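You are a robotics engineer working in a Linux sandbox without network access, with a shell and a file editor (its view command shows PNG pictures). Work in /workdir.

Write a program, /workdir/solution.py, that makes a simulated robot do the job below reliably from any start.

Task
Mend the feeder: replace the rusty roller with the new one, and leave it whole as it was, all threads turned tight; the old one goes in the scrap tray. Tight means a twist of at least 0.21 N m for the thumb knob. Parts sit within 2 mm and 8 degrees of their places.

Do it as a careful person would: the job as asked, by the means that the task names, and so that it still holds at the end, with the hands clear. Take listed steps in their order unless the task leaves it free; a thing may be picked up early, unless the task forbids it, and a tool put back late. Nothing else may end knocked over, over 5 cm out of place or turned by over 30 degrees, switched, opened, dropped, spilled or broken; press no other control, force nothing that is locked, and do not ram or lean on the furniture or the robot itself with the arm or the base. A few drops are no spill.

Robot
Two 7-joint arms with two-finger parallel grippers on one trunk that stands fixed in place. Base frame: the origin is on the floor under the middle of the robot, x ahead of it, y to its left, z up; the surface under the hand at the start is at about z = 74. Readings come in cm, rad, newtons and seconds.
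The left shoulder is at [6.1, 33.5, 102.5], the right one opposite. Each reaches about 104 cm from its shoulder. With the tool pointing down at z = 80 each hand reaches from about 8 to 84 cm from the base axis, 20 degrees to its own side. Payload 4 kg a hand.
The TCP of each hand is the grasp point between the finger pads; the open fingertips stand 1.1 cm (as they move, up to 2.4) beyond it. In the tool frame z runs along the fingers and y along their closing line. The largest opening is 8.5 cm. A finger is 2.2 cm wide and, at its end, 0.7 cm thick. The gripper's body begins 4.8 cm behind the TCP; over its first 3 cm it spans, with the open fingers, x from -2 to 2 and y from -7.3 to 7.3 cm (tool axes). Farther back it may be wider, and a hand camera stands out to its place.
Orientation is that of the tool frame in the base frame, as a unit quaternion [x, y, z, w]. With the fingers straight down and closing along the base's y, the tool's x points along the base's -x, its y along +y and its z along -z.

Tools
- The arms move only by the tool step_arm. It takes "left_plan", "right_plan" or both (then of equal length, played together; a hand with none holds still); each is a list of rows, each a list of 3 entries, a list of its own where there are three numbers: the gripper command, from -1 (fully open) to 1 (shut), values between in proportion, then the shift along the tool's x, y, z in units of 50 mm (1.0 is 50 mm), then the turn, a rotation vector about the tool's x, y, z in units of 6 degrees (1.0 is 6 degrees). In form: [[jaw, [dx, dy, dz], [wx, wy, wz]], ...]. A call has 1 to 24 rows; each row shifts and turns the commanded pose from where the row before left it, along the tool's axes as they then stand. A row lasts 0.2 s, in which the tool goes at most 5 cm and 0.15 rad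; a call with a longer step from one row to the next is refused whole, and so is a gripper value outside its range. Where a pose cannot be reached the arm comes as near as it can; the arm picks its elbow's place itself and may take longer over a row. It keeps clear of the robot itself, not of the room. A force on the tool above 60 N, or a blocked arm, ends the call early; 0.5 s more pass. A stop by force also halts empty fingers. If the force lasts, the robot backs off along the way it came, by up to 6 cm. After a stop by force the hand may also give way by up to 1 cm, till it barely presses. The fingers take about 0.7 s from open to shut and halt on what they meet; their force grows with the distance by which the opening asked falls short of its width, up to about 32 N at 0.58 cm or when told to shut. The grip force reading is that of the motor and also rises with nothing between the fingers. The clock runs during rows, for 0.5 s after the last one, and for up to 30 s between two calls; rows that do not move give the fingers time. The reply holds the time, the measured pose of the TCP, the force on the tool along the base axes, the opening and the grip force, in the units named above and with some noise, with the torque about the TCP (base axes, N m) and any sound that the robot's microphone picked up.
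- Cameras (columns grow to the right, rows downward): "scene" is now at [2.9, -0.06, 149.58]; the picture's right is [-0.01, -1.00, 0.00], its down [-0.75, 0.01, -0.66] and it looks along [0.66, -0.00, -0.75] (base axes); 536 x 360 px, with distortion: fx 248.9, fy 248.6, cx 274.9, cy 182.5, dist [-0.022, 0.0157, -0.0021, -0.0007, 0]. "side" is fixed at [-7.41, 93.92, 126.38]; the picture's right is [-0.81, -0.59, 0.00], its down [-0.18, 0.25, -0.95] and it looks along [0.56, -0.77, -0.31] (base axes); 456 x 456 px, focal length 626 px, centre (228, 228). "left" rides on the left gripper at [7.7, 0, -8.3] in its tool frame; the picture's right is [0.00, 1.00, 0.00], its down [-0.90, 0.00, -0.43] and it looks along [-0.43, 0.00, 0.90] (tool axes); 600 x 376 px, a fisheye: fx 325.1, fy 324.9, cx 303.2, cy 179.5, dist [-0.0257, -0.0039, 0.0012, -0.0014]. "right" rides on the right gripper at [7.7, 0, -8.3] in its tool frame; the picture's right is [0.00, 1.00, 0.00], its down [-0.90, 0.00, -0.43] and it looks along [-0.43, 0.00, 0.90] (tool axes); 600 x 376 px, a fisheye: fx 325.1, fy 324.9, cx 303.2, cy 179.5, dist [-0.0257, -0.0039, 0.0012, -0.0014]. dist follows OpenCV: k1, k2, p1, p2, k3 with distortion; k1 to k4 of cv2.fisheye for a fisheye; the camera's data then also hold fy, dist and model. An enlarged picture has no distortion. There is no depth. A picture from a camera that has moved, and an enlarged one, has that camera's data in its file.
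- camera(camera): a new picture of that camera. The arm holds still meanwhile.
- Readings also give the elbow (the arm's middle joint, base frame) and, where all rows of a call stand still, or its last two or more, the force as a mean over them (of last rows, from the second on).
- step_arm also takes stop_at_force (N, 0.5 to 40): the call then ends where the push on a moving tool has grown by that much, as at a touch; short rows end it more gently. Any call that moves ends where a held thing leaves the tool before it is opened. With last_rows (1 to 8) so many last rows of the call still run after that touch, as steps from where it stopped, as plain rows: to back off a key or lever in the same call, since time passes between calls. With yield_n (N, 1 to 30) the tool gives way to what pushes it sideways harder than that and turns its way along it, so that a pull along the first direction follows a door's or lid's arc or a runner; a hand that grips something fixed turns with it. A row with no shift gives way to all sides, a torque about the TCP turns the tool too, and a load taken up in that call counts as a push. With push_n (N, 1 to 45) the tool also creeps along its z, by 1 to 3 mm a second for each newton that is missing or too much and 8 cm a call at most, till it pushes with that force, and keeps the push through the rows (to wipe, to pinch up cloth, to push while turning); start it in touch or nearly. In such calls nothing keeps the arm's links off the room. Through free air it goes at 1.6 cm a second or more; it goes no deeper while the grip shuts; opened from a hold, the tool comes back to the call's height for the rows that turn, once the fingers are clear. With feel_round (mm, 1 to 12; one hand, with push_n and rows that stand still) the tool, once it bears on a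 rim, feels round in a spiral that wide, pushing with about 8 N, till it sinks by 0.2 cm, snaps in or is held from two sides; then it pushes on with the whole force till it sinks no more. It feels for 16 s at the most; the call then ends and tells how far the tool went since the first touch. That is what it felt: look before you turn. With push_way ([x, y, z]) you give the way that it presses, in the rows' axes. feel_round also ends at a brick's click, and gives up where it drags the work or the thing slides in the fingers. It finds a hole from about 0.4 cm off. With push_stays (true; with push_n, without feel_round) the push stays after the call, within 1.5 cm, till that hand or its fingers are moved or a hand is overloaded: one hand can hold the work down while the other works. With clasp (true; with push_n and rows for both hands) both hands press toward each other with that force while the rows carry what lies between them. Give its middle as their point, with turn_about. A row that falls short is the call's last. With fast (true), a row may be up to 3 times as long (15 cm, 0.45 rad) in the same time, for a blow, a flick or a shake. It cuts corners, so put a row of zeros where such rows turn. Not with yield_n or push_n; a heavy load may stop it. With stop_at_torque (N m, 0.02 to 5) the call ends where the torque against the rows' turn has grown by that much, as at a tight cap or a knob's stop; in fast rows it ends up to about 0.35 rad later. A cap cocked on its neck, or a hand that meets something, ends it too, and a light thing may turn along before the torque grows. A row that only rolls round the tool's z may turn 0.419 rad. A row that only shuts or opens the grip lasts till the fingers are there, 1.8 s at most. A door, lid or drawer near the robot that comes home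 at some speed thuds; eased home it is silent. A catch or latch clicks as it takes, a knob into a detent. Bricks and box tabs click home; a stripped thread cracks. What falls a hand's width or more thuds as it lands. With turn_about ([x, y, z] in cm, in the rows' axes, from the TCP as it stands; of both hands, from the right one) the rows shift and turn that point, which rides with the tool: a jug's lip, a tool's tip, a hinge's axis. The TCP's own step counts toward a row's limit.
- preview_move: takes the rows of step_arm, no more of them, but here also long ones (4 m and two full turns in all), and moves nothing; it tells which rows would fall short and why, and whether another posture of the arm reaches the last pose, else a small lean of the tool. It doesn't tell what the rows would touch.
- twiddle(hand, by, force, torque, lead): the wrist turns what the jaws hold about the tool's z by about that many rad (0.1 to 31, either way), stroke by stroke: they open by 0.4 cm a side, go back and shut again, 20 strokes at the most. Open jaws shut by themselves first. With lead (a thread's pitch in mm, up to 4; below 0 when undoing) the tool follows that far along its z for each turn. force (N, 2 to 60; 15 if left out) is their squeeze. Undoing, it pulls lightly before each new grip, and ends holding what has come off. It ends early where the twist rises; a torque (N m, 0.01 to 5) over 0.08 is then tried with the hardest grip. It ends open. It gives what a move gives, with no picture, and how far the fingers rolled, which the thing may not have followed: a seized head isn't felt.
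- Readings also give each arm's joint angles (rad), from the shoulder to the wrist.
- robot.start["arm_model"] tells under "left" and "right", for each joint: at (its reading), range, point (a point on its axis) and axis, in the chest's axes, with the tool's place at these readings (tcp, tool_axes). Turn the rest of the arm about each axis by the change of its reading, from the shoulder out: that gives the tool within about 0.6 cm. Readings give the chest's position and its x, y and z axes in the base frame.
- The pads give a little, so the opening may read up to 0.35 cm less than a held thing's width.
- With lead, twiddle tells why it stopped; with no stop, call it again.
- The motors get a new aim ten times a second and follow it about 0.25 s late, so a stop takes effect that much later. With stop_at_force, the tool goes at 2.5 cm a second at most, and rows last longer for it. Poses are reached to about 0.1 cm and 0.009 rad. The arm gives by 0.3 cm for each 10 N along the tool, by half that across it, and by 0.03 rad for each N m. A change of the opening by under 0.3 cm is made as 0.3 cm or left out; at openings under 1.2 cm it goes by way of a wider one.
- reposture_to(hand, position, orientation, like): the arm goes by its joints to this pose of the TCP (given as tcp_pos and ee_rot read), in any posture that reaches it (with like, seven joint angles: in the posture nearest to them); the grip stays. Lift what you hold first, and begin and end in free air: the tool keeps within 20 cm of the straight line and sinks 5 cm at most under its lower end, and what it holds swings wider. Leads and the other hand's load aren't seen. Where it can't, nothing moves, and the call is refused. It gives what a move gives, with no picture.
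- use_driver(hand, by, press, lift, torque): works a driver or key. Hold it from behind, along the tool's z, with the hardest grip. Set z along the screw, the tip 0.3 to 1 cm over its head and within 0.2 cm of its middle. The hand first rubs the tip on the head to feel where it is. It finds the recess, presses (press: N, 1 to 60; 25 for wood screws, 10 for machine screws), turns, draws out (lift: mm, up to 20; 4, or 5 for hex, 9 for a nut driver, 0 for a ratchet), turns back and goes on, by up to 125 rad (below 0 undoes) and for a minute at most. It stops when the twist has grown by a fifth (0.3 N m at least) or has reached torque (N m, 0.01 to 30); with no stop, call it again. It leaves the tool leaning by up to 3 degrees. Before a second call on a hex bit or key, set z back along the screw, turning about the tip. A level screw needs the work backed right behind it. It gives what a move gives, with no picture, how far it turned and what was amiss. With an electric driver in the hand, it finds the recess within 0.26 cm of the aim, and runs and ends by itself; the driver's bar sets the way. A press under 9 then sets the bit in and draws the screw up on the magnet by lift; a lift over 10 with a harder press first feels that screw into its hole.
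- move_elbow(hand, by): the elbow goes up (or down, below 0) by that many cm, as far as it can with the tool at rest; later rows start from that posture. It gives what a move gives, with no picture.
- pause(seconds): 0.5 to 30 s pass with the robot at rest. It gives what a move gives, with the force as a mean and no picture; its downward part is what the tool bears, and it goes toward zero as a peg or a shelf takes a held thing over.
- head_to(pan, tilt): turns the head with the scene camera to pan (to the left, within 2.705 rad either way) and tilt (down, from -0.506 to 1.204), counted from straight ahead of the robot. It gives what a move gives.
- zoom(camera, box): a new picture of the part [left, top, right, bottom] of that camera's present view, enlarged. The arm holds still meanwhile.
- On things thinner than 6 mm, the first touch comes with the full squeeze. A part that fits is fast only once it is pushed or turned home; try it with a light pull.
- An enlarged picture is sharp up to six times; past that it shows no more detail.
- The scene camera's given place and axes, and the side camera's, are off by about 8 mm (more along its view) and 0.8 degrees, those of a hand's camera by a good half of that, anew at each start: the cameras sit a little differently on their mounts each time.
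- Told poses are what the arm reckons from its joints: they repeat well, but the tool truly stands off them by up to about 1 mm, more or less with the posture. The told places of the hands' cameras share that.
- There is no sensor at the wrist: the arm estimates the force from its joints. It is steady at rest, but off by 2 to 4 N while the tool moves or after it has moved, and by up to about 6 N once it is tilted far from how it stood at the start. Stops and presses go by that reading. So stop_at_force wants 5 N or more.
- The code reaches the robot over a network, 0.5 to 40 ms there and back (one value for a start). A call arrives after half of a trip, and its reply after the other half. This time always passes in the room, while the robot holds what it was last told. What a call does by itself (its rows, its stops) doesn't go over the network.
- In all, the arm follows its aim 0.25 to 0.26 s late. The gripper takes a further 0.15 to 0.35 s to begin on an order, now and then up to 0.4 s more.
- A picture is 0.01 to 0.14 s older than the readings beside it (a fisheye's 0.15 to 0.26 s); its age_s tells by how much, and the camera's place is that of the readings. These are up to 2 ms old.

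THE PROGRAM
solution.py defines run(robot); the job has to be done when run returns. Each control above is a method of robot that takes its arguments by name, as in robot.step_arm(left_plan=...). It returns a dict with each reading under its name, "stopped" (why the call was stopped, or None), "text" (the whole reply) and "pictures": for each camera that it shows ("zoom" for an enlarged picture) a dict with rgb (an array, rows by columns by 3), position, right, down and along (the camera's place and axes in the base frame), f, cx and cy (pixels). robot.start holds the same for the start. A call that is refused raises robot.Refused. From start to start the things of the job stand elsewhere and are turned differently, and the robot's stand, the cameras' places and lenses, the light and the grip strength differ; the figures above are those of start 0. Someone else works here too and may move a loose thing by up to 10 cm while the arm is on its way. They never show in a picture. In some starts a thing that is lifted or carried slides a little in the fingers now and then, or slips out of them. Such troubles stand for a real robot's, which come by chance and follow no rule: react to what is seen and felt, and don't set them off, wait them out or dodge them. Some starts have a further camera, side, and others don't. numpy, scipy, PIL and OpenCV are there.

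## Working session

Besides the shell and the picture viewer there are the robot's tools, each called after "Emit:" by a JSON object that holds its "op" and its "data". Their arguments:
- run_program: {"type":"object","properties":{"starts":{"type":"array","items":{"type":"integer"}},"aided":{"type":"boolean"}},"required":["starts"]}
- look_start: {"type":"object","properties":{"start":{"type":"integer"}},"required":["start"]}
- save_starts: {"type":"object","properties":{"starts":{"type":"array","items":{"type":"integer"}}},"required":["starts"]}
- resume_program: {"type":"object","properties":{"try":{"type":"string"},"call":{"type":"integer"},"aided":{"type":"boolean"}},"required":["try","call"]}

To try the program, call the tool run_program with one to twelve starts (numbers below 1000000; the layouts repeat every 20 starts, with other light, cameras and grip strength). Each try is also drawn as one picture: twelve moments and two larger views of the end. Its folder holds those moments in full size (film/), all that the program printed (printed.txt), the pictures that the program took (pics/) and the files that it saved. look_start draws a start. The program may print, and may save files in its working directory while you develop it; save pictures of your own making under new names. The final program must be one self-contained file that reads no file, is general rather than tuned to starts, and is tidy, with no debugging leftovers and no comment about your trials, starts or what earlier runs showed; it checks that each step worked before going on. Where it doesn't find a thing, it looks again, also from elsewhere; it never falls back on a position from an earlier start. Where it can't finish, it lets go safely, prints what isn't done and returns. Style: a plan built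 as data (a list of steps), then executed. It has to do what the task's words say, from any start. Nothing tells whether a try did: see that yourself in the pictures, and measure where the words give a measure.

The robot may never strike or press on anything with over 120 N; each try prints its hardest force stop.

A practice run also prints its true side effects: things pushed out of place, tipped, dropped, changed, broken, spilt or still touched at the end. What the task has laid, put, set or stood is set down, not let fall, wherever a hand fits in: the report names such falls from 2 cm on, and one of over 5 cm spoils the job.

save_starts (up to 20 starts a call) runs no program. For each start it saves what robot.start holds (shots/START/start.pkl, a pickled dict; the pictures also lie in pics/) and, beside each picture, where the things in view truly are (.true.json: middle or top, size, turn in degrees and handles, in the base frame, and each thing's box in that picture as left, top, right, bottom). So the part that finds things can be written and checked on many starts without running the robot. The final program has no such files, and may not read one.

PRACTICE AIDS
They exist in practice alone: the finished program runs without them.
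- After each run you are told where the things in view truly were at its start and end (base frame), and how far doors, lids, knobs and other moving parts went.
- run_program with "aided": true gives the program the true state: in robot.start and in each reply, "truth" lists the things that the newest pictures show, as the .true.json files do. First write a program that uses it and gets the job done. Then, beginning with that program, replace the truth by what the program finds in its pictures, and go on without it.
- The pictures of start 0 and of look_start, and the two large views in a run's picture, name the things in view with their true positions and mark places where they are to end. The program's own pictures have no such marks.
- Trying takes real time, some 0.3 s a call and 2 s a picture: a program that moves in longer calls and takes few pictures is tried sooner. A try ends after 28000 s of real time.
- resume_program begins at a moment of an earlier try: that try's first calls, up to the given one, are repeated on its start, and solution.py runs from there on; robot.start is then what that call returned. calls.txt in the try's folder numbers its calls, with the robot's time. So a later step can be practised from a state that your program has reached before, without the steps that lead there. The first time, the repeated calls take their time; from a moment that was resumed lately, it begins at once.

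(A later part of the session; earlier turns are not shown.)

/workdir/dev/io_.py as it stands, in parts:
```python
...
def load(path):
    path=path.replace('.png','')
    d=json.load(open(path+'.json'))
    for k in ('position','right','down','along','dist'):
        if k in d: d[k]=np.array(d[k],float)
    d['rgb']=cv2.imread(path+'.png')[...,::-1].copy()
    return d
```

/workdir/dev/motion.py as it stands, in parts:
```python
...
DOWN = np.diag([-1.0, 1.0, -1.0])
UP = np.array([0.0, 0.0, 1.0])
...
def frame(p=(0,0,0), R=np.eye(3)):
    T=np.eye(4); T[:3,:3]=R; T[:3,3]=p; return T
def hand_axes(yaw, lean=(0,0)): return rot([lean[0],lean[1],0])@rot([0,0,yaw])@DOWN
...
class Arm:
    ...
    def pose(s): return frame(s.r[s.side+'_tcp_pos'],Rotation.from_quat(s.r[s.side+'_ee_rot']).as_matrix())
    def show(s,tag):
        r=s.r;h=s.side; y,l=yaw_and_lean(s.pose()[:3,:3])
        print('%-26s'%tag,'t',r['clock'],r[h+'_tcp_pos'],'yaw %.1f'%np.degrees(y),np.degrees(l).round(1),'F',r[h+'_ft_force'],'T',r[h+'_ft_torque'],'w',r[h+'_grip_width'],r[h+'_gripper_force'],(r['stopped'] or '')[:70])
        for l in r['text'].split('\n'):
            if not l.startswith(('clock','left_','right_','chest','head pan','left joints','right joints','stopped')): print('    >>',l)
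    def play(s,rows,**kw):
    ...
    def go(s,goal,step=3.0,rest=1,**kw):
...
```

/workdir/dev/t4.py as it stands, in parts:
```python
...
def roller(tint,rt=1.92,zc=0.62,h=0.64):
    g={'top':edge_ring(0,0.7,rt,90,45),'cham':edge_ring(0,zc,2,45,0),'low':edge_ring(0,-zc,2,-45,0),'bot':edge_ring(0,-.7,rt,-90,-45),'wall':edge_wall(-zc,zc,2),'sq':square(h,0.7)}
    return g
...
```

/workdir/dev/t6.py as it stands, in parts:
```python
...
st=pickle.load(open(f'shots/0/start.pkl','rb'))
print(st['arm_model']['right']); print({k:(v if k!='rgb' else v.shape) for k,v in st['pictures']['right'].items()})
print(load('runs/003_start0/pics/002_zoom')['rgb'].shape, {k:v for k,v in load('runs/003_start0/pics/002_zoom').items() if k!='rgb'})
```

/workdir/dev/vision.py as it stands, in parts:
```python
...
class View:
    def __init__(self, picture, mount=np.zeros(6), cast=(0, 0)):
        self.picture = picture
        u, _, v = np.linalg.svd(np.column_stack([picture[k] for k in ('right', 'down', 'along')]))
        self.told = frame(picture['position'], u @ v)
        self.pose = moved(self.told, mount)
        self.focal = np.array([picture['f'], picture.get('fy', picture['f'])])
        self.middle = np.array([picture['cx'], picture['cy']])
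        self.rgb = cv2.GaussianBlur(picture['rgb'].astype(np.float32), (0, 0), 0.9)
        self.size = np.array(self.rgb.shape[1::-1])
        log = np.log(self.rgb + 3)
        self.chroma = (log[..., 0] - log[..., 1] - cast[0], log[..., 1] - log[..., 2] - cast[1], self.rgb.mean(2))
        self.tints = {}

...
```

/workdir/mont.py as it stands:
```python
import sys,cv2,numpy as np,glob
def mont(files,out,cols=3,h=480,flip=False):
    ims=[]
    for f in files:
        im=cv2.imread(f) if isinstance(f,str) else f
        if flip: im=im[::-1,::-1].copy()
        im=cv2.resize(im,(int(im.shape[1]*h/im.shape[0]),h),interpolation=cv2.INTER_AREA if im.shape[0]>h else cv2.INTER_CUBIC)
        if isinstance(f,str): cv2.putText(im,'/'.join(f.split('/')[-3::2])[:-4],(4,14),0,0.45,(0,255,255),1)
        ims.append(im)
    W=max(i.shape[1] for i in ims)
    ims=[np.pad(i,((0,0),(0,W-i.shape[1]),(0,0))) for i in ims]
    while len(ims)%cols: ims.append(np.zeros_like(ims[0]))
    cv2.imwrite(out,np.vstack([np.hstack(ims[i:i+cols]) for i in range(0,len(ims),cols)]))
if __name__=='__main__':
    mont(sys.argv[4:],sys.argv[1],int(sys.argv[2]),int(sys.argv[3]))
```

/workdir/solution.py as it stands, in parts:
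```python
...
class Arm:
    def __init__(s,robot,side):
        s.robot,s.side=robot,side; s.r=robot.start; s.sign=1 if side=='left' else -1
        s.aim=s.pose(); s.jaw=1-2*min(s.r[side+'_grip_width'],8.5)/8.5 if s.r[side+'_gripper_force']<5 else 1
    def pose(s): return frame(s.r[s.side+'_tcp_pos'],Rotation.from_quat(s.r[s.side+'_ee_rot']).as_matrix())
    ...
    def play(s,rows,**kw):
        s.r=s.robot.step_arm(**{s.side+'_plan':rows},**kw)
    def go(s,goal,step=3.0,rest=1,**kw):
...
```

```bash
cd /workdir && head -26 runs/011_start0/printed.txt | cut -c1-220; python3 mont.py v/a.png 1 600 runs/011_start0/pics/*scene.png
```

```text
at stop                    t 5.8 [46.06, -16.54, 99.93] yaw -56.5 [30.9 -0.1] F [-0.7, 0.6, -1.0] T [0.11, 0.22, 0.11] el [21.39, -47.59, 138.8] w 8.52 0.1 stopped in row 13 (right hand): the arm was blocked (upper arm o
    >> the right upper arm leant on something, up to 72 N
[-0.717, 0.541, -1.087, 1.77, -0.056, 0.944, 1.92]
go [ 50. -14. 100.]        t 8.8 [50.04, -13.97, 99.99] yaw -0.0 [0.1 0.1] F [-1.2, -1.0, -2.0] T [0.11, -0.09, 0.04] el [30.1, -37.6, 136.58] w 8.52 0.1 
go [ 30.  42. 108.]        t 13.8 [29.96, 41.98, 108.0] yaw -0.1 [-0.1  0. ] F [1.5, -0.4, 1.5] T [0.04, 0.07, 0.03] el [4.71, 60.19, 134.6] w 8.52 0.1 
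grip 4.2                   t 17.0 [50.01, -13.97, 100.0] yaw -0.0 [0.1 0.1] F [-0.6, -0.4, -1.4] T [0.08, 0.07, 0.0] el [30.1, -37.7, 136.7] w 4.2 0.1 
go [61.3 -5.8 89.3]        t 19.8 [61.34, -5.73, 89.32] yaw -75.1 [0.1 0.1] F [-0.4, -0.1, -0.7] T [-0.07, 0.15, 0.02] el [38.61, -25.91, 128.2] w 4.2 0.0 
go [61.3 -5.8 84.3]        t 21.1 [61.32, -5.78, 84.27] yaw -75.0 [0.1 0.1] F [-0.4, -0.9, -0.4] T [0.23, 0.09, -0.09] el [39.8, -25.8, 126.52] w 4.2 0.1 
grip 0                     t 22.6 [61.32, -5.78, 84.29] yaw -75.0 [0.1 0.1] F [-1.8, -2.3, 1.4] T [0.34, -0.04, -0.12] el [39.8, -25.8, 126.52] w 2.88 31.7 
      knob [-90.0]
roll -6 yaw -69.0 [-0.09, -0.1, -0.02] 2.88 [-1.2, -0.6, -1.2] []
roll -6 yaw -63.1 [0.04, 0.1, 0.05] 2.88 [0.1, 0.8, -1.0] []
roll -6 yaw -57.2 [0.12, 0.11, 0.02] 2.88 [1.4, -0.3, 1.1] []
      knob [-72.0]
roll -6 yaw -50.9 [0.06, 0.05, 0.06] 2.88 [1.0, 0.5, 0.1] []
roll -6 yaw -44.8 [0.01, 0.01, 0.03] 2.88 [0.4, -0.2, 1.0] []
roll -6 yaw -39.2 [0.07, 0.07, 0.06] 2.88 [-1.7, -1.2, -1.4] []
      knob [-54.0]
roll -6 yaw -32.9 [-0.06, -0.04, -0.05] 2.88 [-2.2, 0.1, -1.0] []
roll -6 yaw -27.0 [-0.05, -0.04, -0.09] 2.88 [0.0, 0.0, -1.4] []
roll -6 yaw -20.9 [-0.05, -0.01, -0.02] 2.88 [-0.2, -0.5, -0.5] []
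      knob [-36.0]
roll -6 yaw -15.2 [-0.02, -0.01, -0.03] 2.88 [0.2, -1.2, -0.8] []
roll -6 yaw -9.1 [0.01, 0.04, 0.03] 2.88 [-0.7, -0.3, 0.8] []
roll -6 yaw -2.9 [-0.05, -0.03, -0.04] 2.88 [-0.5, 0.2, -1.3] []
      knob [-18.0]
```

View /workdir/v/a.png

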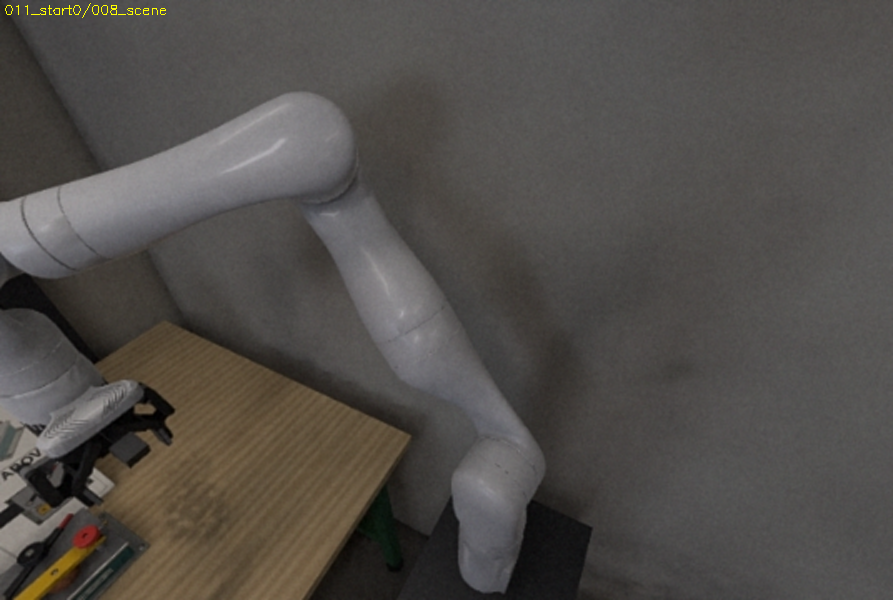

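```bash
cd /workdir && cat dev/motion.py | sed "s/print('%-26s'%tag.*/print('%-24s'%tag,r['clock'],'yaw %.0f'%np.degrees(y),np.degrees(l).round(),'el',r[h+'_elbow'],'swivel %.0f'%swivel(s),r[h+'_joint angles'],(r['stopped'] or '')[:60])/; s/'clock','left_'/'hardest','stops so','clock','left_'/" > solution.py; cat >> solution.py <<'E'
def swivel(a):
    S=np.array([5.75,33.5*a.sign,102.5]); T=a.pose(); W=T[:3,3]-31*T[:3,2]; d=(W-S)/np.linalg.norm(W-S)
    n=np.cross(UP,d); n/=np.linalg.norm(n); u=np.cross(d,n); e=np.array(a.r[a.side+'_elbow'])-S
    return np.degrees(np.arctan2(a.sign*e@n,e@u))
def run(robot):
    a=Arm(robot,'right'); l=Arm(robot,'left'); a.show('start')
    R=lambda d,l=(0,0): hand_axes(np.radians(d),np.radians(l))
    l.go(frame([30,42,108],DOWN))
    def up(by=20):
        a.r=robot.move_elbow(hand='right',by=by); a.show('ELBOW'); a.aim=a.pose()
    up()
    for p,y in (([58,-8,92],0),([58,-8,92],-90),([45,-24,82],-90),([45,-24,82],0),([38,-29,82],0),None and 0 or (None,0),([38,-29,84],0),([38,-29,84],-90),([58,-8,92],-90),([40,-10,84],-90),([40,-10,84],-180),([40,-10,84],0),([34,-18,82],0),(None,0),([60,-33,92],0),([74,-33,82],0),([35,-33,108],0),(None,0),([35,-33,108],-60),([58,-8,92],0)):
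        if p is None: up()
        else: a.go(frame(p,R(y)),step=4)
E
```

```text
(no output)
```

Emit:
{"op": "run_program", "data": {"starts": [5,14], "aided": true}}

```text
start 5: the program ran to its end; ended at 53 s after 22 calls; force stops 0; side effects: none; picture: runs/012_start5/film.png
truly, at the start (base frame, cm): new roller middle [57.9, -26.5, 74.7], turned 154.0 degrees; keeper bar middle [61.3, -16.0, 81.3], turned -90.0 degrees; thumb knob middle [61.3, -20.8, 82.5], turned -90.0 degrees; rusty roller middle [61.3, -16.0, 80.1], turned -90.0 degrees; scrap tray top [63.1, 10.0, 74.4], turned -90.0 degrees; scrap tray middle [63.1, 10.0, 75.4], turned -90.0 degrees; drilled pipe middle [58.6, 32.5, 77.4], turned -90.0 degrees
truly, at the end (base frame, cm): new roller middle [57.9, -26.5, 74.7], turned 154.0 degrees; keeper bar middle [61.3, -16.0, 81.3], turned -90.0 degrees; thumb knob middle [61.3, -20.8, 82.5], turned -90.0 degrees; rusty roller middle [61.3, -16.0, 80.1], turned -90.0 degrees; scrap tray top [63.1, 10.0, 74.4], turned -90.0 degrees; scrap tray middle [63.1, 10.0, 75.4], turned -90.0 degrees; leaflet middle [90.9, -15.9, 87.3], turned -101.0 degrees; clamp strap middle [69.0, 25.0, 74.5], turned -90.0 degrees; drilled pipe middle [58.6, 32.5, 77.4], turned -90.0 degrees; clamp strap middle [69.0, 30.5, 74.5], turned -90.0 degrees
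 45. -24.  82.]      16.9 yaw 0 [ 0. -0.] el [30.39, -39.41, 136.2] swivel 23 [-0.23, 0.651, -0.654, 1.963, 0.59, 0.721, 2.361] 
go [ 38. -29.  82.]      18.3 yaw 0 [ 0. -0.] el [25.31, -41.51, 138.89] swivel 20 [-0.384, 0.534, -0.67, 2.213, 0.614, 0.578, 2.395] 
ELBOW                    19.9 yaw 0 [ 0. -0.] el [24.01, -34.7, 140.51] swivel 7 [-0.063, 0.447, -0.236, 2.224, 0.213, 0.489, 2.806] 
    >> right hand out of reach, approached as far as the arm can: row 1
go [ 38. -29.  84.]      20.9 yaw -0 [-0.  0.] el [22.0, -34.8, 141.31] swivel 7 [-0.079, 0.398, -0.262, 2.189, 0.195, 0.579, 2.813] 
go [ 38. -29.  84.]      24.0 yaw -90 [-0.  0.] el [21.39, -30.09, 141.48] swivel -2 [0.22, 0.38, 0.127, 2.199, -0.086, 0.572, 1.543] 
go [58. -8. 92.]         26.3 yaw -90 [-0.  0.] el [31.1, -19.61, 133.49] swivel -4 [0.51, 0.738, 0.129, 1.182, -0.093, 1.232, 1.192] 
go [ 40. -10.  84.]      28.1 yaw -90 [0. 0.] el [22.71, -20.39, 139.0] swivel -3 [0.672, 0.518, 0.113, 1.929, -0.087, 0.702, 1.061] 
go [ 40. -10.  84.]      31.2 yaw 180 [0. 0.] el [19.39, -14.72, 138.0] swivel -16 [0.967, 0.56, 0.543, 1.936, -0.415, 0.763, -0.187] 
go [ 40. -10.  84.]      36.5 yaw -0 [-0.  0.] el [26.61, -25.8, 138.4] swivel 11 [0.36, 0.55, -0.325, 1.909, 0.255, 0.728, 2.307] 
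go [ 34. -18.  82.]      37.9 yaw -0 [-0.  0.] el [23.58, -28.91, 140.48] swivel 8 [0.258, 0.449, -0.297, 2.227, 0.269, 0.503, 2.374] 
ELBOW                    38.7 yaw -0 [-0.  0.] el [23.58, -28.91, 140.48] swivel 8 [0.26, 0.449, -0.297, 2.224, 0.269, 0.506, 2.374] 
    >> right hand out of reach, approached as far as the arm can: row 1
go [ 60. -33.  92.]      41.0 yaw -0 [ 0. -0.] el [31.69, -39.31, 135.21] swivel 16 [-0.218, 0.686, -0.386, 1.342, 0.264, 1.164, 2.946] 
go [ 74. -33.  82.]      42.9 yaw -0 [-0. -0.] el [43.79, -37.5, 120.5] swivel 20 [-0.103, 1.133, -0.342, 0.724, 0.319, 1.318, 3.012] 
go [ 35. -33. 108.]      47.1 yaw -0 [-0. -0.] el [4.2, -37.19, 144.31] swivel 8 [-1.686, 0.119, -1.773, 1.773, 0.119, 1.393, 3.03] 
ELBOW                    47.9 yaw -0 [-0. -0.] el [4.18, -37.09, 144.3] swivel 7 [-1.684, 0.117, -1.772, 1.772, 0.117, 1.393, 3.032] 
    >> right hand out of reach, approached as far as the arm can: row 1
go [ 35. -33. 108.]      50.3 yaw -60 [-0.  0.] el [4.11, -34.79, 144.51] swivel 3 [-1.831, 0.068, -1.859, 1.768, 0.068, 1.395, 2.056] 
go [58. -8. 92.]         53.1 yaw 0 [-0.  0.] el [27.79, -11.1, 131.1] swivel -31 [-2.407, -0.813, -2.454, 1.168, -0.494, 1.323, 3.056]

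start 14: the program ran to its end; ended at 58 s after 23 calls; force stops 0; side effects: none; picture: runs/012_start14/film.png
truly, at the start (base frame, cm): new roller middle [55.0, -30.6, 74.7], turned -58.0 degrees; keeper bar middle [56.3, -16.0, 81.3], turned -90.0 degrees; thumb knob middle [56.3, -20.8, 82.5], turned -90.0 degrees; rusty roller middle [56.3, -16.0, 80.1], turned -90.0 degrees; scrap tray top [58.1, 10.0, 74.4], turned -90.0 degrees; scrap tray middle [58.1, 10.0, 75.4], turned -90.0 degrees; clamp strap middle [64.0, 25.0, 74.5], turned -90.0 degrees; drilled pipe middle [53.6, 32.5, 77.4], turned -90.0 degrees
truly, at the end (base frame, cm): new roller middle [55.0, -30.6, 74.7], turned -58.0 degrees; keeper bar middle [56.3, -16.0, 81.3], turned -90.0 degrees; thumb knob middle [56.3, -20.8, 82.5], turned -90.0 degrees; rusty roller middle [56.3, -16.0, 80.1], turned -90.0 degrees; scrap tray top [58.1, 10.0, 74.4], turned -90.0 degrees; scrap tray middle [58.1, 10.0, 75.4], turned -90.0 degrees; leaflet middle [89.6, -4.9, 87.3], turned -88.0 degrees; clamp strap middle [64.0, 25.0, 74.5], turned -90.0 degrees; drilled pipe middle [53.6, 32.5, 77.4], turned -90.0 degrees; clamp strap middle [64.0, 30.5, 74.5], turned -90.0 degrees
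, 1.379] 
go [ 45. -24.  82.]      22.4 yaw -0 [ 0. -0.] el [29.01, -34.98, 137.7] swivel 14 [-0.063, 0.586, -0.401, 1.965, 0.358, 0.66, 2.574] 
go [ 38. -29.  82.]      23.7 yaw -0 [ 0. -0.] el [24.4, -37.4, 140.11] swivel 12 [-0.204, 0.473, -0.421, 2.213, 0.379, 0.522, 2.63] 
ELBOW                    25.0 yaw -0 [ 0. -0.] el [23.81, -33.19, 140.59] swivel 4 [0.023, 0.438, -0.126, 2.22, 0.11, 0.49, 2.906] 
    >> right hand out of reach, approached as far as the arm can: row 1
go [ 38. -29.  84.]      25.9 yaw 0 [ 0. -0.] el [21.68, -33.52, 141.5] swivel 4 [0.005, 0.384, -0.147, 2.199, 0.101, 0.564, 2.918] 
go [ 38. -29.  84.]      29.1 yaw -90 [-0. -0.] el [21.19, -29.2, 141.5] swivel -4 [0.281, 0.379, 0.202, 2.208, -0.138, 0.565, 1.595] 
go [58. -8. 92.]         31.4 yaw -90 [-0. -0.] el [30.39, -18.7, 133.61] swivel -7 [0.548, 0.735, 0.195, 1.192, -0.136, 1.229, 1.216] 
go [ 40. -10.  84.]      33.1 yaw -90 [-0. -0.] el [22.09, -19.59, 138.98] swivel -4 [0.721, 0.517, 0.176, 1.932, -0.131, 0.702, 1.107] 
go [ 40. -10.  84.]      36.2 yaw -180 [ 0. -0.] el [18.49, -13.62, 137.69] swivel -19 [1.028, 0.571, 0.623, 1.948, -0.473, 0.768, -0.131] 
go [ 40. -10.  84.]      41.5 yaw 0 [-0. -0.] el [25.81, -25.0, 138.7] swivel 9 [0.412, 0.536, -0.253, 1.92, 0.201, 0.709, 2.363] 
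go [ 34. -18.  82.]      42.8 yaw 0 [ 0. -0.] el [23.2, -28.49, 140.6] swivel 7 [0.288, 0.44, -0.258, 2.236, 0.239, 0.487, 2.412] 
ELBOW                    43.6 yaw 0 [-0. -0.] el [23.3, -28.39, 140.62] swivel 7 [0.29, 0.442, -0.258, 2.236, 0.239, 0.489, 2.41] 
    >> right hand out of reach, approached as far as the arm can: row 1
go [ 60. -33.  92.]      45.9 yaw 0 [-0. -0.] el [31.82, -39.39, 135.1] swivel 16 [-0.22, 0.689, -0.393, 1.339, 0.269, 1.166, 2.946] 
go [ 74. -33.  82.]      47.8 yaw 0 [-0. -0.] el [43.8, -37.49, 120.41] swivel 20 [-0.103, 1.136, -0.347, 0.721, 0.326, 1.321, 3.014] 
go [ 35. -33. 108.]      51.9 yaw 0 [ 0. -0.] el [4.3, -37.28, 144.3] swivel 8 [-1.672, 0.12, -1.765, 1.768, 0.119, 1.395, 3.03] 
ELBOW                    52.7 yaw 0 [ 0. -0.] el [4.29, -37.2, 144.32] swivel 8 [-1.67, 0.119, -1.763, 1.768, 0.119, 1.395, 3.03] 
    >> right hand out of reach, approached as far as the arm can: row 1
go [ 35. -33. 108.]      55.0 yaw -60 [0. 0.] el [4.21, -34.4, 144.51] swivel 2 [-1.829, 0.058, -1.841, 1.766, 0.054, 1.396, 2.068] 
go [58. -8. 92.]         57.8 yaw 0 [0. 0.] el [27.89, -11.0, 130.99] swivel -32 [-2.409, -0.817, -2.447, 1.173, -0.506, 1.321, 3.067]
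```

```bash
cd /workdir && head -9 runs/012_start5/printed.txt | cut -c1-200; head -9 runs/012_start14/printed.txt | cut -c1-200
```

```text
start                    0.0 yaw 0 [ 0. -0.] el [16.49, -48.29, 140.3] swivel 39 [-0.909, 0.469, -1.466, 1.438, 0.469, 1.642, 2.632] 
go [ 30.  42. 108.]      3.9 yaw -0 [-0.  0.] el [-1.1, 45.29, 142.09] swivel 28 [0.993, -0.356, 0.972, 1.887, 0.291, 1.466, 3.061] 
ELBOW                    6.2 yaw 0 [ 0. -0.] el [12.59, -37.58, 143.8] swivel 10 [-0.524, 0.201, -0.672, 1.447, 0.124, 1.536, 3.0] 
    >> right hand out of reach, approached as far as the arm can: row 1
go [58. -8. 92.]         8.7 yaw 0 [-0. -0.] el [35.99, -28.5, 131.71] swivel 26 [0.169, 0.812, -0.586, 1.173, 0.433, 1.278, 2.41] 
go [58. -8. 92.]         11.8 yaw -90 [-0.  0.] el [33.19, -24.1, 133.31] swivel 10 [0.333, 0.75, -0.223, 1.178, 0.161, 1.232, 1.018] 
go [ 45. -24.  82.]      13.8 yaw -90 [-0.  0.] el [28.21, -32.19, 138.2] swivel 8 [0.061, 0.56, -0.227, 1.97, 0.202, 0.635, 1.154] 
go [ 45. -24.  82.]      16.9 yaw 0 [ 0. -0.] el [30.39, -39.41, 136.2] swivel 23 [-0.23, 0.651, -0.654, 1.963, 0.59, 0.721, 2.361] 
go [ 38. -29.  82.]      18.3 yaw 0 [ 0. -0.] el [25.31, -41.51, 138.89] swivel 20 [-0.384, 0.534, -0.67, 2.213, 0.614, 0.578, 2.395] 
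start                    0.0 yaw 0 [-0.  0.] el [19.58, -27.81, 142.0] swivel -19 [0.419, 0.342, 0.888, 1.604, -0.267, 1.325, -2.634] 
go [ 30.  42. 108.]      5.3 yaw 0 [ 0. -0.] el [1.1, 54.61, 138.28] swivel 49 [-1.728, 0.567, -2.051, 1.845, 0.496, 1.58, 2.751] 
ELBOW                    6.5 yaw 0 [-0.  0.] el [18.79, -29.79, 142.49] swivel -14 [0.298, 0.307, 0.703, 1.6, -0.201, 1.307, -2.704] 
    >> right hand out of reach, approached as far as the arm can: row 1
go [58. -8. 92.]         9.3 yaw 0 [ 0. -0.] el [26.99, -6.0, 127.0] swivel -50 [0.937, 0.935, 1.127, 1.211, -0.82, 1.457, -3.06] 
go [58. -8. 92.]         17.3 yaw -90 [-0. -0.] el [31.29, -20.69, 133.69] swivel -1 [0.471, 0.733, 0.049, 1.189, -0.031, 1.218, 1.141] 
go [ 45. -24.  82.]      19.2 yaw -90 [-0. -0.] el [27.11, -28.0, 138.49] swivel -1 [0.258, 0.541, 0.047, 1.983, -0.04, 0.616, 1.379] 
go [ 45. -24.  82.]      22.4 yaw -0 [ 0. -0.] el [29.01, -34.98, 137.7] swivel 14 [-0.063, 0.586, -0.401, 1.965, 0.358, 0.66, 2.574] 
go [ 38. -29.  82.]      23.7 yaw -0 [ 0. -0.] el [24.4, -37.4, 140.11] swivel 12 [-0.204, 0.473, -0.421, 2.213, 0.379, 0.522, 2.63] 
```

```bash
cd /workdir && cat > core.py <<'E'
"""Mend the feeder: swap its rusty roller for the new one and close it up again.

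Lengths are in cm and angles in rad. A pose is a 4x4 matrix, in the base frame unless said otherwise.
Parts are found by their colour and measured by fitting their edges in the hand cameras' pictures.
The job is the list PLAN at the end of this file; a step that goes wrong looks again and starts over.
"""
from collections import namedtuple

import cv2
import numpy as np
from scipy.optimize import least_squares
from scipy.spatial.transform import Rotation


class Trouble(Exception):
    """A step has not worked and may be tried again."""


# ---------------------------------------------------------------- geometry

X, Y, Z = np.eye(3)
DEGREE = np.pi / 180
DOWN = np.diag([-1.0, 1.0, -1.0])
inverse = np.linalg.inv
norm = np.linalg.norm


def rot(vector):
    return Rotation.from_rotvec(vector).as_matrix()


def frame(position=(0, 0, 0), axes=np.eye(3)):
    pose = np.eye(4)
    pose[:3, :3], pose[:3, 3] = axes, position
    return pose


def moved(pose, change):
    """The pose shifted by change[:3] and turned by change[3:], in its own axes."""
    return pose @ frame(change[:3], rot(change[3:]))


def spun(pose, angle):
    return pose @ frame(axes=rot(angle * Z))


def raised(pose, height):
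    return frame(height * Z) @ pose


def carry(pose, points):
    """Points given in the axes of a pose (or of each of several poses), in the base frame."""
    if pose.ndim == 2:
        return points @ pose[:3, :3].T + pose[:3, 3]
    return points @ pose[:, :3, :3].transpose(0, 2, 1) + pose[:, None, :3, 3]


def difference(pose, goal):
    """The shift and the rotation vector that lead from pose to goal, in the axes of pose."""
    step = inverse(pose) @ goal
    return step[:3, 3], Rotation.from_matrix(step[:3, :3]).as_rotvec()


def tilt(pose):
    return np.arccos(np.clip(pose[2, 2], -1, 1))


def heading(vector):
    return np.arctan2(vector[..., 1], vector[..., 0])


def wrap(angle):
    return (angle + np.pi) % (2 * np.pi) - np.pi


def angles(count, span=2 * np.pi):
    return np.arange(count) * span / count


def ramp(value, zero, one):
    return np.clip((value - zero) / (one - zero), 0, 1)


def hand_axes(yaw, lean=np.zeros(3)):
    return rot(lean) @ rot(yaw * Z) @ DOWN


def yaw_and_lean(pose):
    axis = np.cross(-Z, pose[:3, 2])
    lean = axis / max(norm(axis), 1e-9) * np.arctan2(norm(axis), -pose[2, 2])
    return heading((rot(-lean) @ pose[:3, :3] @ DOWN)[:, 0]), lean


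class Box:
    """An obstacle between two corners, given in the axes of a pose."""

    def __init__(self, pose, low, high):
        self.into, self.low, self.high = inverse(pose), np.array(low), np.array(high)

    def gap(self, points):
        local = carry(self.into, points)
        return np.maximum(self.low - local, local - self.high).max(-1)


# ---------------------------------------------------------------- pictures

WOOD = np.array([0.16, 0.29])
TINTS = {  # how well a pixel fits a colour, from log(R/G), log(G/B) and its brightness against the table's
    'yellow': lambda a, b, light: ramp(b, 0.6, 1.0) * ramp(a, 0.62, 0.48),
    'red': lambda a, b, light: ramp(a - b, 0.3, 0.55),
    'rust': lambda a, b, light: ramp(a, 0.28, 0.42) * ramp(a - b, 0.55, 0.35) * ramp(b - a, 0.35, 0.15),
    'grey': lambda a, b, light: ramp(abs(a) + abs(b), 0.3, 0.16) * ramp(light, 0.25, 0.4),
    'white': lambda a, b, light: ramp(abs(a) + abs(b), 0.3, 0.2) * ramp(light, 1.0, 1.2),
    'wood': lambda a, b, light: ramp(np.hypot(a - WOOD[0], b - WOOD[1]), 0.2, 0.14),
}


def sample(image, uv):
    uv = np.clip(uv, -1e4, 1e4).astype(np.float32)
    return cv2.remap(image, uv[..., 0], uv[..., 1], cv2.INTER_LINEAR, borderMode=cv2.BORDER_REPLICATE)


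def plane(xs, ys, z):
    return np.stack(np.broadcast_arrays(xs[:, None], ys[None, :], z), -1)


class View:
    """A picture with its camera. mount corrects the camera's told pose; wood is the table's colour in it."""

    def __init__(self, picture, mount=np.zeros(6), wood=(*WOOD, 100)):
        u, _, v = np.linalg.svd(np.column_stack([picture[key] for key in ('right', 'down', 'along')]))
        self.told = frame(picture['position'], u @ v)
        self.pose = moved(self.told, mount)
        self.focal = np.array([picture['f'], picture.get('fy', picture['f'])])
        self.middle = np.array([picture['cx'], picture['cy']])
        self.model, self.bend = picture.get('model'), picture.get('dist')
        self.rgb = cv2.GaussianBlur(picture['rgb'].astype(np.float32), (0, 0), 0.9)
        self.size = np.array(self.rgb.shape[1::-1])
        self.colour = np.dstack([-np.diff(np.log(self.rgb + 3)), self.rgb.mean(2)])
        self.wood, self.tints = wood, {}

    def tint(self, name):
        if name not in self.tints:
            a, b = (self.colour[..., :2] - self.wood[:2] + WOOD).transpose(2, 0, 1)
            self.tints[name] = TINTS[name](a, b, self.colour[..., 2] / self.wood[2]).astype(np.float32)
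        return self.tints[name]

    def pixels(self, points, camera=None):
        camera = self.pose if camera is None else camera
        local = (points - camera[:3, 3]) @ camera[:3, :3]
        xy = local[..., :2] / np.maximum(local[..., 2:], 1e-3)
        radius, k = norm(xy, axis=-1, keepdims=True) + 1e-9, self.bend
        if self.model == 'fisheye':
            angle = np.arctan(radius)
            xy = xy / radius * angle * np.polyval([k[3], k[2], k[1], k[0], 1], angle ** 2)
        elif self.model:
            xy = xy * np.polyval([k[4], k[1], k[0], 1], np.minimum(radius, 1.5) ** 2)
        return xy * self.focal + self.middle

    def shows(self, uv):
        return ((uv > 3) & (uv < self.size - 4)).all(-1)

    def scale(self, point):
        """Pixels per cm at a point."""
        return self.focal[0] / ((point - self.pose[:3, 3]) @ self.pose[:3, 2])

    def map(self, tint, grid):
        uv = self.pixels(grid)
        return sample(self.tint(tint), uv) * self.shows(uv)

    def along_sight(self, points, origin, normal=Z):
        """Where the lines of sight through the points meet a plane."""
        eye = self.pose[:3, 3]
        return eye + (points - eye) * ((origin - eye) @ normal / ((points - eye) @ normal))[..., None]

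    def box_round(self, points):
        uv = self.pixels(points)
        return [int(n) for n in np.r_[np.maximum(uv.min(0), 0), np.minimum(uv.max(0), self.size)]]

    def table_colour(self):
        uv = self.pixels(plane(np.arange(32.0, 62), np.arange(-35.0, 35), TABLE))
        return np.median(sample(self.colour, uv)[self.shows(uv)], axis=0)


# ---------------------------------------------------------------- shapes and their fit to pictures

Edge = namedtuple('Edge', 'point tangent face1 face2 smooth')


def line(start, end, face1, face2, pitch=0.2):
    count = int(norm(end - start) / pitch)
    return [Edge(start + (i + 0.5) / count * (end - start), (end - start) / norm(end - start), face1, face2, False)
            for i in range(count)]


def outward(angle):
    return np.cos(angle) * X + np.sin(angle) * Y


def ring(middle, radius, *slopes):
    """A round edge between two faces, whose normals rise by these slopes."""
    return [Edge(middle + radius * r, np.cross(Z, r), *(r * np.cos(s) + Z * np.sin(s) for s in slopes), False)
            for r in map(outward, angles(max(20, int(radius * 32))))]


def hole(middle, radius):
    slope = np.sign(middle[2]) * np.pi / 2
    return ring(middle, radius, slope, slope)


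def disc(low, high, radius, chamfer):
    edges = [Edge(z * Z + radius * outward(a), Z, outward(a - np.pi / 48), outward(a + np.pi / 48), True)
             for a in angles(48) for z in np.linspace(low, high, 6)[1:-1]]
    for z, side in ((low, -1), (high, 1)):
        edges += ring(z * Z, radius - chamfer, side * np.pi / 2, side * np.pi / 4)
        edges += ring((z - side * chamfer) * Z, radius, side * np.pi / 4, 0)
    return edges


def block(half, corner=0.0):
    edges = []
    for along, u, v in ((X, Y, Z), (Y, Z, X), (Z, X, Y))[:2 if corner else 3]:
        for face1, face2 in ((u, v), (u, -v), (-u, v), (-u, -v)):
            middle, reach = (face1 + face2) * half, along * half - along * corner
            edges += line(middle - reach, middle + reach, face1, face2)
    return edges


def square_hole(z, half):
    face = np.sign(z) * Z
    return [edge for u, v in ((X, Y), (Y, X), (-X, Y), (-Y, X))
            for edge in line(z * Z + half * (u - 0.9 * v), z * Z + half * (u + 0.9 * v), face, face, 0.08)]


class Match:
    """Edge points of a shape, and where a picture shows an edge next to each."""

    def __init__(self, view, points, found, normals, weights):
        self.view, self.points, self.found, self.normals, self.weights = view, points, found, normals, weights

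    def misses(self, pose, camera=None):
        return ((self.view.pixels(carry(pose, self.points), camera) - self.found) * self.normals).sum(1)


class Shape:
    def __init__(self, tint, edges):
        self.tint = tint
        self.points, self.tangents, self.face1, self.face2, self.smooth = map(np.array, zip(*edges))

    def project(self, view, pose):
        """The edge points that face the camera: their places, pixels, normals, and which are on the outline."""
        sight = carry(inverse(pose), view.pose[:3, 3]) - self.points
        sight /= norm(sight, axis=1, keepdims=True)
        facing1, facing2 = (sight * self.face1).sum(1), (sight * self.face2).sum(1)
        outline = facing1 * facing2 < 0
        seen = outline | ((np.minimum(facing1, facing2) > 0.12) & ~self.smooth)
        uv, along, out = (view.pixels(carry(pose, (self.points + 0.01 * way)[seen]))
                          for way in (0, self.tangents, self.face1 + self.face2))
        normals = (along - uv)[:, ::-1] * [1, -1]
        normals /= norm(normals, axis=1, keepdims=True) + 1e-12
        normals[((out - uv) * normals).sum(1) < 0] *= -1
        return self.points[seen], uv, normals, outline[seen]

    def match(self, view, pose, reach):
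        """Look up to reach cm to both sides of each edge; from afar only the coloured outline counts."""
        points, uv, normals, outline = self.project(view, pose)
        rough = reach > 0.25
        used = view.shows(uv) & (outline | (not rough))
        if used.sum() < 12:
            return None
        points, uv, normals, outline = points[used], uv[used], normals[used], outline[used]
        scale = view.scale(pose[:3, 3])
        reach = max(reach * scale, 2.0)
        pitch = max(0.5, reach / 16)
        gap = max(1, round(1.2 / pitch))
        count = round(reach / pitch) + gap + 1
        offsets = np.arange(-count, count + 1) * pitch
        grid = uv[:, None] + offsets[None, :, None] * normals[:, None]
        aside = 0.04 * scale * (normals[:, ::-1] * [1, -1])[:, None]
        rgb = sum(sample(view.rgb, grid + k * aside) for k in (-1, 0, 1)) / 3
        tint = sample(view.tint(self.tint), grid)
        step = norm(rgb[:, 2 * gap:] - rgb[:, :-2 * gap], axis=2) / (rgb.mean((1, 2))[:, None] + 10)
        fall = np.maximum(tint[:, :-2 * gap] - tint[:, 2 * gap:], 0) * outline[:, None]
        offsets = offsets[gap:-gap]
        merit = (np.sqrt(step) * (0.15 if rough else 1) + fall) * np.exp(-0.5 * (offsets / reach) ** 2)
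        peak = (step[:, 1:-1] >= step[:, :-2]) & (step[:, 1:-1] >= step[:, 2:])
        merit = merit[:, 1:-1] * (peak | rough)
        i, k = np.arange(len(points)), merit.argmax(1) + 1
        before, top, after = step[i, k - 1], step[i, k], step[i, k + 1]
        fraction = np.clip(0.5 * (after - before) / np.maximum(2 * top - before - after, 1e-6), -0.5, 0.5)
        found = uv + (offsets[k] + fraction * pitch)[:, None] * normals
        weights = ramp(top, 0.03, 0.15)
        if rough:
            weights = ramp(fall[i, k], 0.1, 0.5) + 0.1 * weights
        return Match(view, points, found, normals / scale, weights * (merit.max(1) > 0))

    def refine(self, view, start, slack, basis, reaches):
        """The pose near start that fits best, and the share of the edges that the picture bears out.

        slack holds the shifts and turns to be expected, along the axes in basis.
        """
        def pose_at(change):
            return frame(start[:3, 3] + basis @ change[:3], rot(basis @ change[3:]) @ start[:3, :3])

        change, stiffness = np.zeros(6), np.array(slack) ** -2.0
        for reach in reaches:
            match = self.match(view, pose_at(change), reach)
            if match is None:
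                return start, 0.0
            misses = match.misses(pose_at(change))
            slopes = np.column_stack([match.misses(pose_at(change + 1e-4 * u)) - misses for u in np.eye(6)]) / 1e-4
            step = np.zeros(6)
            for width in np.array([1.0, 0.6, 0.4, 0.3]) * reach:
                weighted = slopes.T * match.weights / (1 + ((misses + slopes @ step) / width) ** 2) ** 2 / reach ** 2
                step = -np.linalg.solve(weighted @ slopes + np.diag(stiffness), weighted @ misses + stiffness * change)
            change = change + step
        pose = pose_at(change)
        return pose, float(np.mean(match.weights * np.exp(-0.5 * (match.misses(pose) / 0.025) ** 2)))

    def slide(self, view, guesses, reach):
        """Each guess moved level by up to reach cm to where colour and edges agree best; the best come first."""
        scale = view.scale(guesses[0][:3, 3])
        shrink = min(1.0, 14 / scale)
        rgb, tint = (cv2.resize(image, None, fx=shrink, fy=shrink, interpolation=cv2.INTER_AREA)
                     for image in (view.rgb, view.tint(self.tint)))
        gx, gy = (cv2.Sobel(np.log(rgb + 10), cv2.CV_32F, *order) / 8 for order in ((1, 0), (0, 1)))
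        ways = np.dstack([(gx * gx - gy * gy).sum(2), 2 * (gx * gy).sum(2)])
        ways = cv2.GaussianBlur(ways / ((gx * gx + gy * gy).sum(2, keepdims=True) + 0.003), (0, 0), 0.8)
        layers = np.dstack([2 * tint - 1, ways]).astype(np.float32)
        margin = int(reach * scale * shrink) + 1
        outlines = [((uv + 0.5) * shrink - 0.5, normals)
                    for _, uv, normals, _ in (self.project(view, guess) for guess in guesses)]
        area = np.mean([cv2.contourArea(cv2.convexHull(uv.astype(np.float32))) for uv, _ in outlines])
        ranked = []
        for guess, (uv, normals) in zip(guesses, outlines):
            corner = np.floor(uv.min(0))
            at = np.round(uv - corner).astype(np.int32)
            size = at.max(0) + 1
            cover = cv2.fillConvexPoly(np.zeros(size[::-1], np.float32), cv2.convexHull(at), 0.5 / area)
            stencil = np.dstack([cover, 0 * cover, 0 * cover])
            twice = 2 * heading(normals)
            np.add.at(stencil, (at[:, 1], at[:, 0]), np.c_[0 * twice, np.cos(twice), np.sin(twice)] / len(at))
            window = cv2.warpAffine(layers, np.c_[np.eye(2), margin - corner], tuple(size + 2 * margin))
            _, score, _, best = cv2.minMaxLoc(cv2.matchTemplate(window, stencil, cv2.TM_CCORR))
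            place = guess[:3, 3] + view.pose[:3, :2] @ (np.array(best) - margin) / (shrink * scale)
            ranked.append((score, frame(view.along_sight(place, guess[:3, 3]), guess[:3, :3])))
        return [pose for _, pose in sorted(ranked, key=lambda entry: -entry[0])]

    def measure(self, view, guesses, reach, slack, basis=np.eye(3), tries=3):
        """The best fit, and its quality, that can be had from these guesses."""
        fits = [self.refine(view, start, slack, basis, reaches)
                for start in self.slide(view, guesses, reach)[:tries]
                for reaches in ((0.5, 0.3, 0.15, 0.08, 0.05, 0.04), (0.15, 0.08, 0.05, 0.04))]
        return max(fits, key=lambda fit: fit[1])


def calibrate(shape, views, poses, target, height_slack):
    """A hand camera's mount and the pose of a level shape, from its fits in views from several sides."""
    matches = [shape.match(view, pose, 0.05) for view, pose in zip(views, poses)]
    weights = [match.weights * (abs(match.misses(pose)) < 0.025) for match, pose in zip(matches, poses)]

    def placed(x):
        return frame(target[:3, 3] + x[6:9], rot(x[9] * Z) @ target[:3, :3])

    def errors(x):
        terms = [x[:3] / 0.5, x[3:6] / 0.008, x[6:10] / [5, 5, height_slack, 1]]
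        for match, weight, play in zip(matches, weights, x[10:].reshape(-1, 6)):
            misses = match.misses(moved(placed(x), play), moved(match.view.told, x[:6]))
            terms += [misses * weight / 0.04, play[:3] / 0.03, play[3:] / 0.002]
        return np.concatenate(terms)

    x = least_squares(errors, np.zeros(10 + 6 * len(views)), x_scale='jac').x
    if abs(x[10:].reshape(-1, 6)[:, :3]).max() > 0.15:
        raise Trouble('the views of the bar disagree')
    return x[:6], placed(x)


# ---------------------------------------------------------------- the things of the job

TABLE = 74.0          # roughly; the height is felt at the knob
BAR_HEIGHT = 7.3      # of the mounted bar's middle over the table
TIGHT = 0.35          # N m, with a margin over the 0.21 asked for
PITCH = 1.0           # mm, of the stud's thread
THREAD = 0.6          # how far the knob runs down it
TRAY_FLOOR = 0.4
LEAFLET_LEAN = 0.4
WORK_AREA = np.arange(22, 92, 0.25), np.arange(-52, 52, 0.25)
GOOD_FIT = 0.5

LEVEL = (0.5, 0.5, 0.1, 0.005, 0.005, 0.15)
NEARLY_LEVEL = (0.5, 0.5, 0.5, 0.04, 0.04, 0.15)
TUMBLED = (1, 1, 2, 0.3, 0.3, 0.3)

BAR_EDGES = block(np.array([6, 1.2, 0.4])) + [
    edge for z in (-0.4, 0.4) for x, radius in ((-4.8, 0.335), (0, 0.435), (4.8, 0.335))
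    for edge in hole(x * X + z * Z, radius)]
BAR_BESIDE_KNOB = Shape('yellow', [edge for edge in BAR_EDGES if edge.point[0] < 2.5])
ROLLER_EDGES = disc(-0.7, 0.7, 2.0, 0.08) + square_hole(0.7, 0.635) + square_hole(-0.7, 0.635)
KNOB_EDGES = disc(-0.3, 0.8, 1.49, 0.09) + hole(0.8 * Z, 0.325) + hole(-0.8 * Z, 0.325) + hole(-0.8 * Z, 0.75)
TRAY_EDGES = block(np.array([6, 4.5, 1.4]), corner=1.2)

FEEDER_BLOCKS = (  # x from, x to, y from, y to, top; in the axes of the mounted bar, x toward the knob
    (-8.2, 8.2, -3.8, 10.7, -6.4),    # foot
    (-7.0, 7.0, -2.9, 9.8, -2.7),     # deck
    (-18.5, -7.0, 1.8, 7.4, -2.0),    # motor
    (3.8, 7.5, 1.4, 2.7, -0.4),       # wire guides
    (-7.5, -3.8, 1.4, 2.7, -0.4),
    (4.25, 5.35, -0.55, 0.55, -0.4),  # posts
    (-5.35, -4.25, -0.55, 0.55, -0.4),
    (4.5, 5.1, -0.3, 0.3, 1.7),       # stud
    (-5.1, -4.5, -0.3, 0.3, 0.9),     # pin
    (-0.6, 0.6, -0.6, 0.6, 0.3),      # shaft
    (-1.9, 1.5, 5.2, 8.6, 0.0),       # idler and its lever
    (-6.3, -1.5, 3.4, 6.6, -0.6),
    (1.0, 5.0, 7.0, 9.4, -0.6),
)


class Part:
    """A loose thing. It is gripped across its y axis or, if it is round, across any diameter.

    turns: in how many ways it can be turned about z and look the same (0: any)
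    seat: its place in the axes of the mounted bar; entry: how far it is lifted till it is off that seat
    """

    def __init__(self, name, tint, edges, half, turns, seat=None, entry=None):
        self.name, self.shape, self.half, self.turns = name, Shape(tint, edges), np.array(half), turns
        self.seat, self.entry = seat, entry
        self.round = half[0] == half[1]
        self.width = 2 * half[1]
        self.pose = None      # where it was last
        self.lost = True      # whether it has to be looked for
        self.home = None      # where it belongs on the feeder
        self.hand = None      # the hand that holds it
        self.grip = None      # its pose in that hand's axes

    def alike(self, pose):
        return [spun(pose, angle) for angle in angles(self.turns or 12)]

    def headings(self):
        """Turns about z that cover all its looks, closely enough to start a fit from."""
        return angles(6 if self.round else 36, 2 * np.pi / self.turns) if self.turns else [0.0]

    def outline(self):
        return self.shape.points[::max(1, len(self.shape.points) // 40)]

    def is_at(self, place, within=0.15):
        """Whether it sits at that place, as far as its shape can tell."""
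        if self.lost or self.hand:
            return False
        shift, turn = min((difference(pose, self.pose) for pose in self.alike(place)), key=lambda d: norm(d[1]))
        return norm(shift) < within and norm(turn[:3 if self.turns else 2]) < 6 * DEGREE


def find_spots(view, part, height, allowed):
    """Poses at that height where the part's colour fills its footprint and not its surroundings, with scores."""
    grid = plane(*WORK_AREA, height)
    tint = view.map(part.shape.tint, grid)
    steps = np.arange(-8, 8.1, 0.25)
    yaws = [0.0] if part.round else angles(24, np.pi)
    scores = []
    for yaw in yaws:
        local = plane(steps, steps, 0.0) @ rot(yaw * Z)
        out = norm(local, axis=-1) - part.half[0] if part.round else (abs(local) - part.half)[..., :2].max(-1)
        inside, border = out < 0, (out > 0.6) & (out < 1.8)
        scores.append(cv2.filter2D(tint, -1, inside / inside.sum() - border / border.sum()))
    score, best_yaw = np.max(scores, 0) * allowed(grid), np.argmax(scores, 0)
    spots = []
    while score.max() > 0.25 and len(spots) < 3:
        at = np.unravel_index(score.argmax(), score.shape)
        spots.append((score[at], frame(grid[at], rot(yaws[best_yaw[at]] * Z))))
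        score[norm(grid - grid[at], axis=-1) < part.half[0] + 3] = 0
    return spots


def find_leaflets(view, table):
    """Large white sheets that stand on the table and lean back, as obstacles."""
    grid = plane(np.arange(40, 135, 0.5), np.arange(-55, 75, 0.5), table)
    white = cv2.morphologyEx(np.uint8(view.map('white', grid) > 0.5), cv2.MORPH_OPEN, np.ones((2, 2)))
    sheets = []
    for contour in cv2.findContours(white, cv2.RETR_EXTERNAL, cv2.CHAIN_APPROX_SIMPLE)[0]:
        hull = cv2.approxPolyDP(cv2.convexHull(contour), 1.5, True)[:, 0]
        if cv2.contourArea(hull) < 2400:
            continue
        corners = grid[hull[:, 1], hull[:, 0]]
        sides, middles = np.roll(corners, -1, 0) - corners, (np.roll(corners, -1, 0) + corners) / 2
        front = np.argmax(abs(sides[:, 1]) * (middles[:, 0] < corners[:, 0].min() + 10))
        along = sides[front] / norm(sides[front]) * -np.sign(sides[front, 1])
        back = rot(-LEAFLET_LEAN * along) @ np.cross(Z, along)
        sheet = frame(middles[front], np.column_stack([along, back, np.cross(along, back)]))
        face = carry(inverse(sheet), view.along_sight(corners, middles[front], back))
        sheets.append(Box(sheet, (face[:, 0].min() - 0.5, -0.5, 0), (face[:, 0].max() + 0.5, 12, 31)))
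    return sheets


# ---------------------------------------------------------------- a hand

FINGERTIP = 2.42      # beyond the TCP, when the fingers hold a part
WRIST = 31.0          # behind the TCP
STILL = [[0, 0, 0], [0, 0, 0]]


def hand_outline(opening):
    """Points on the fingers, the gripper's body and its camera, in the tool's axes."""
    pad = opening / 2
    profile = ((FINGERTIP, pad), (FINGERTIP, pad + 0.7), (1.5, pad + 0.7), (0.5, pad + 1.0), (-1.2, pad + 1.6),
               (-3.0, pad + 3.0), (-4.8, min(pad + 4.5, 7.3)), (-7.8, 7.3))
    points = [(x, side * y, z) for z, y in profile for side in (-1, 1) for x in (-1.1, 0, 1.1)]
    points += [5 * outward(angle) + z * Z for angle in angles(8) for z in (-9, -15, -22)]
    points += [(x, y, z) for x in (6, 10) for y in (-2.5, 2.5) for z in (-7, -12)]
    return np.array(points)


class Hand:
    def __init__(self, robot, side):
        self.robot, self.side, self.sign = robot, side, 1 if side == 'left' else -1
        self.reading = robot.start
        self.jaw, self.part, self.parked = -1.0, None, False
        self.lens = View(robot.start['pictures'][side])
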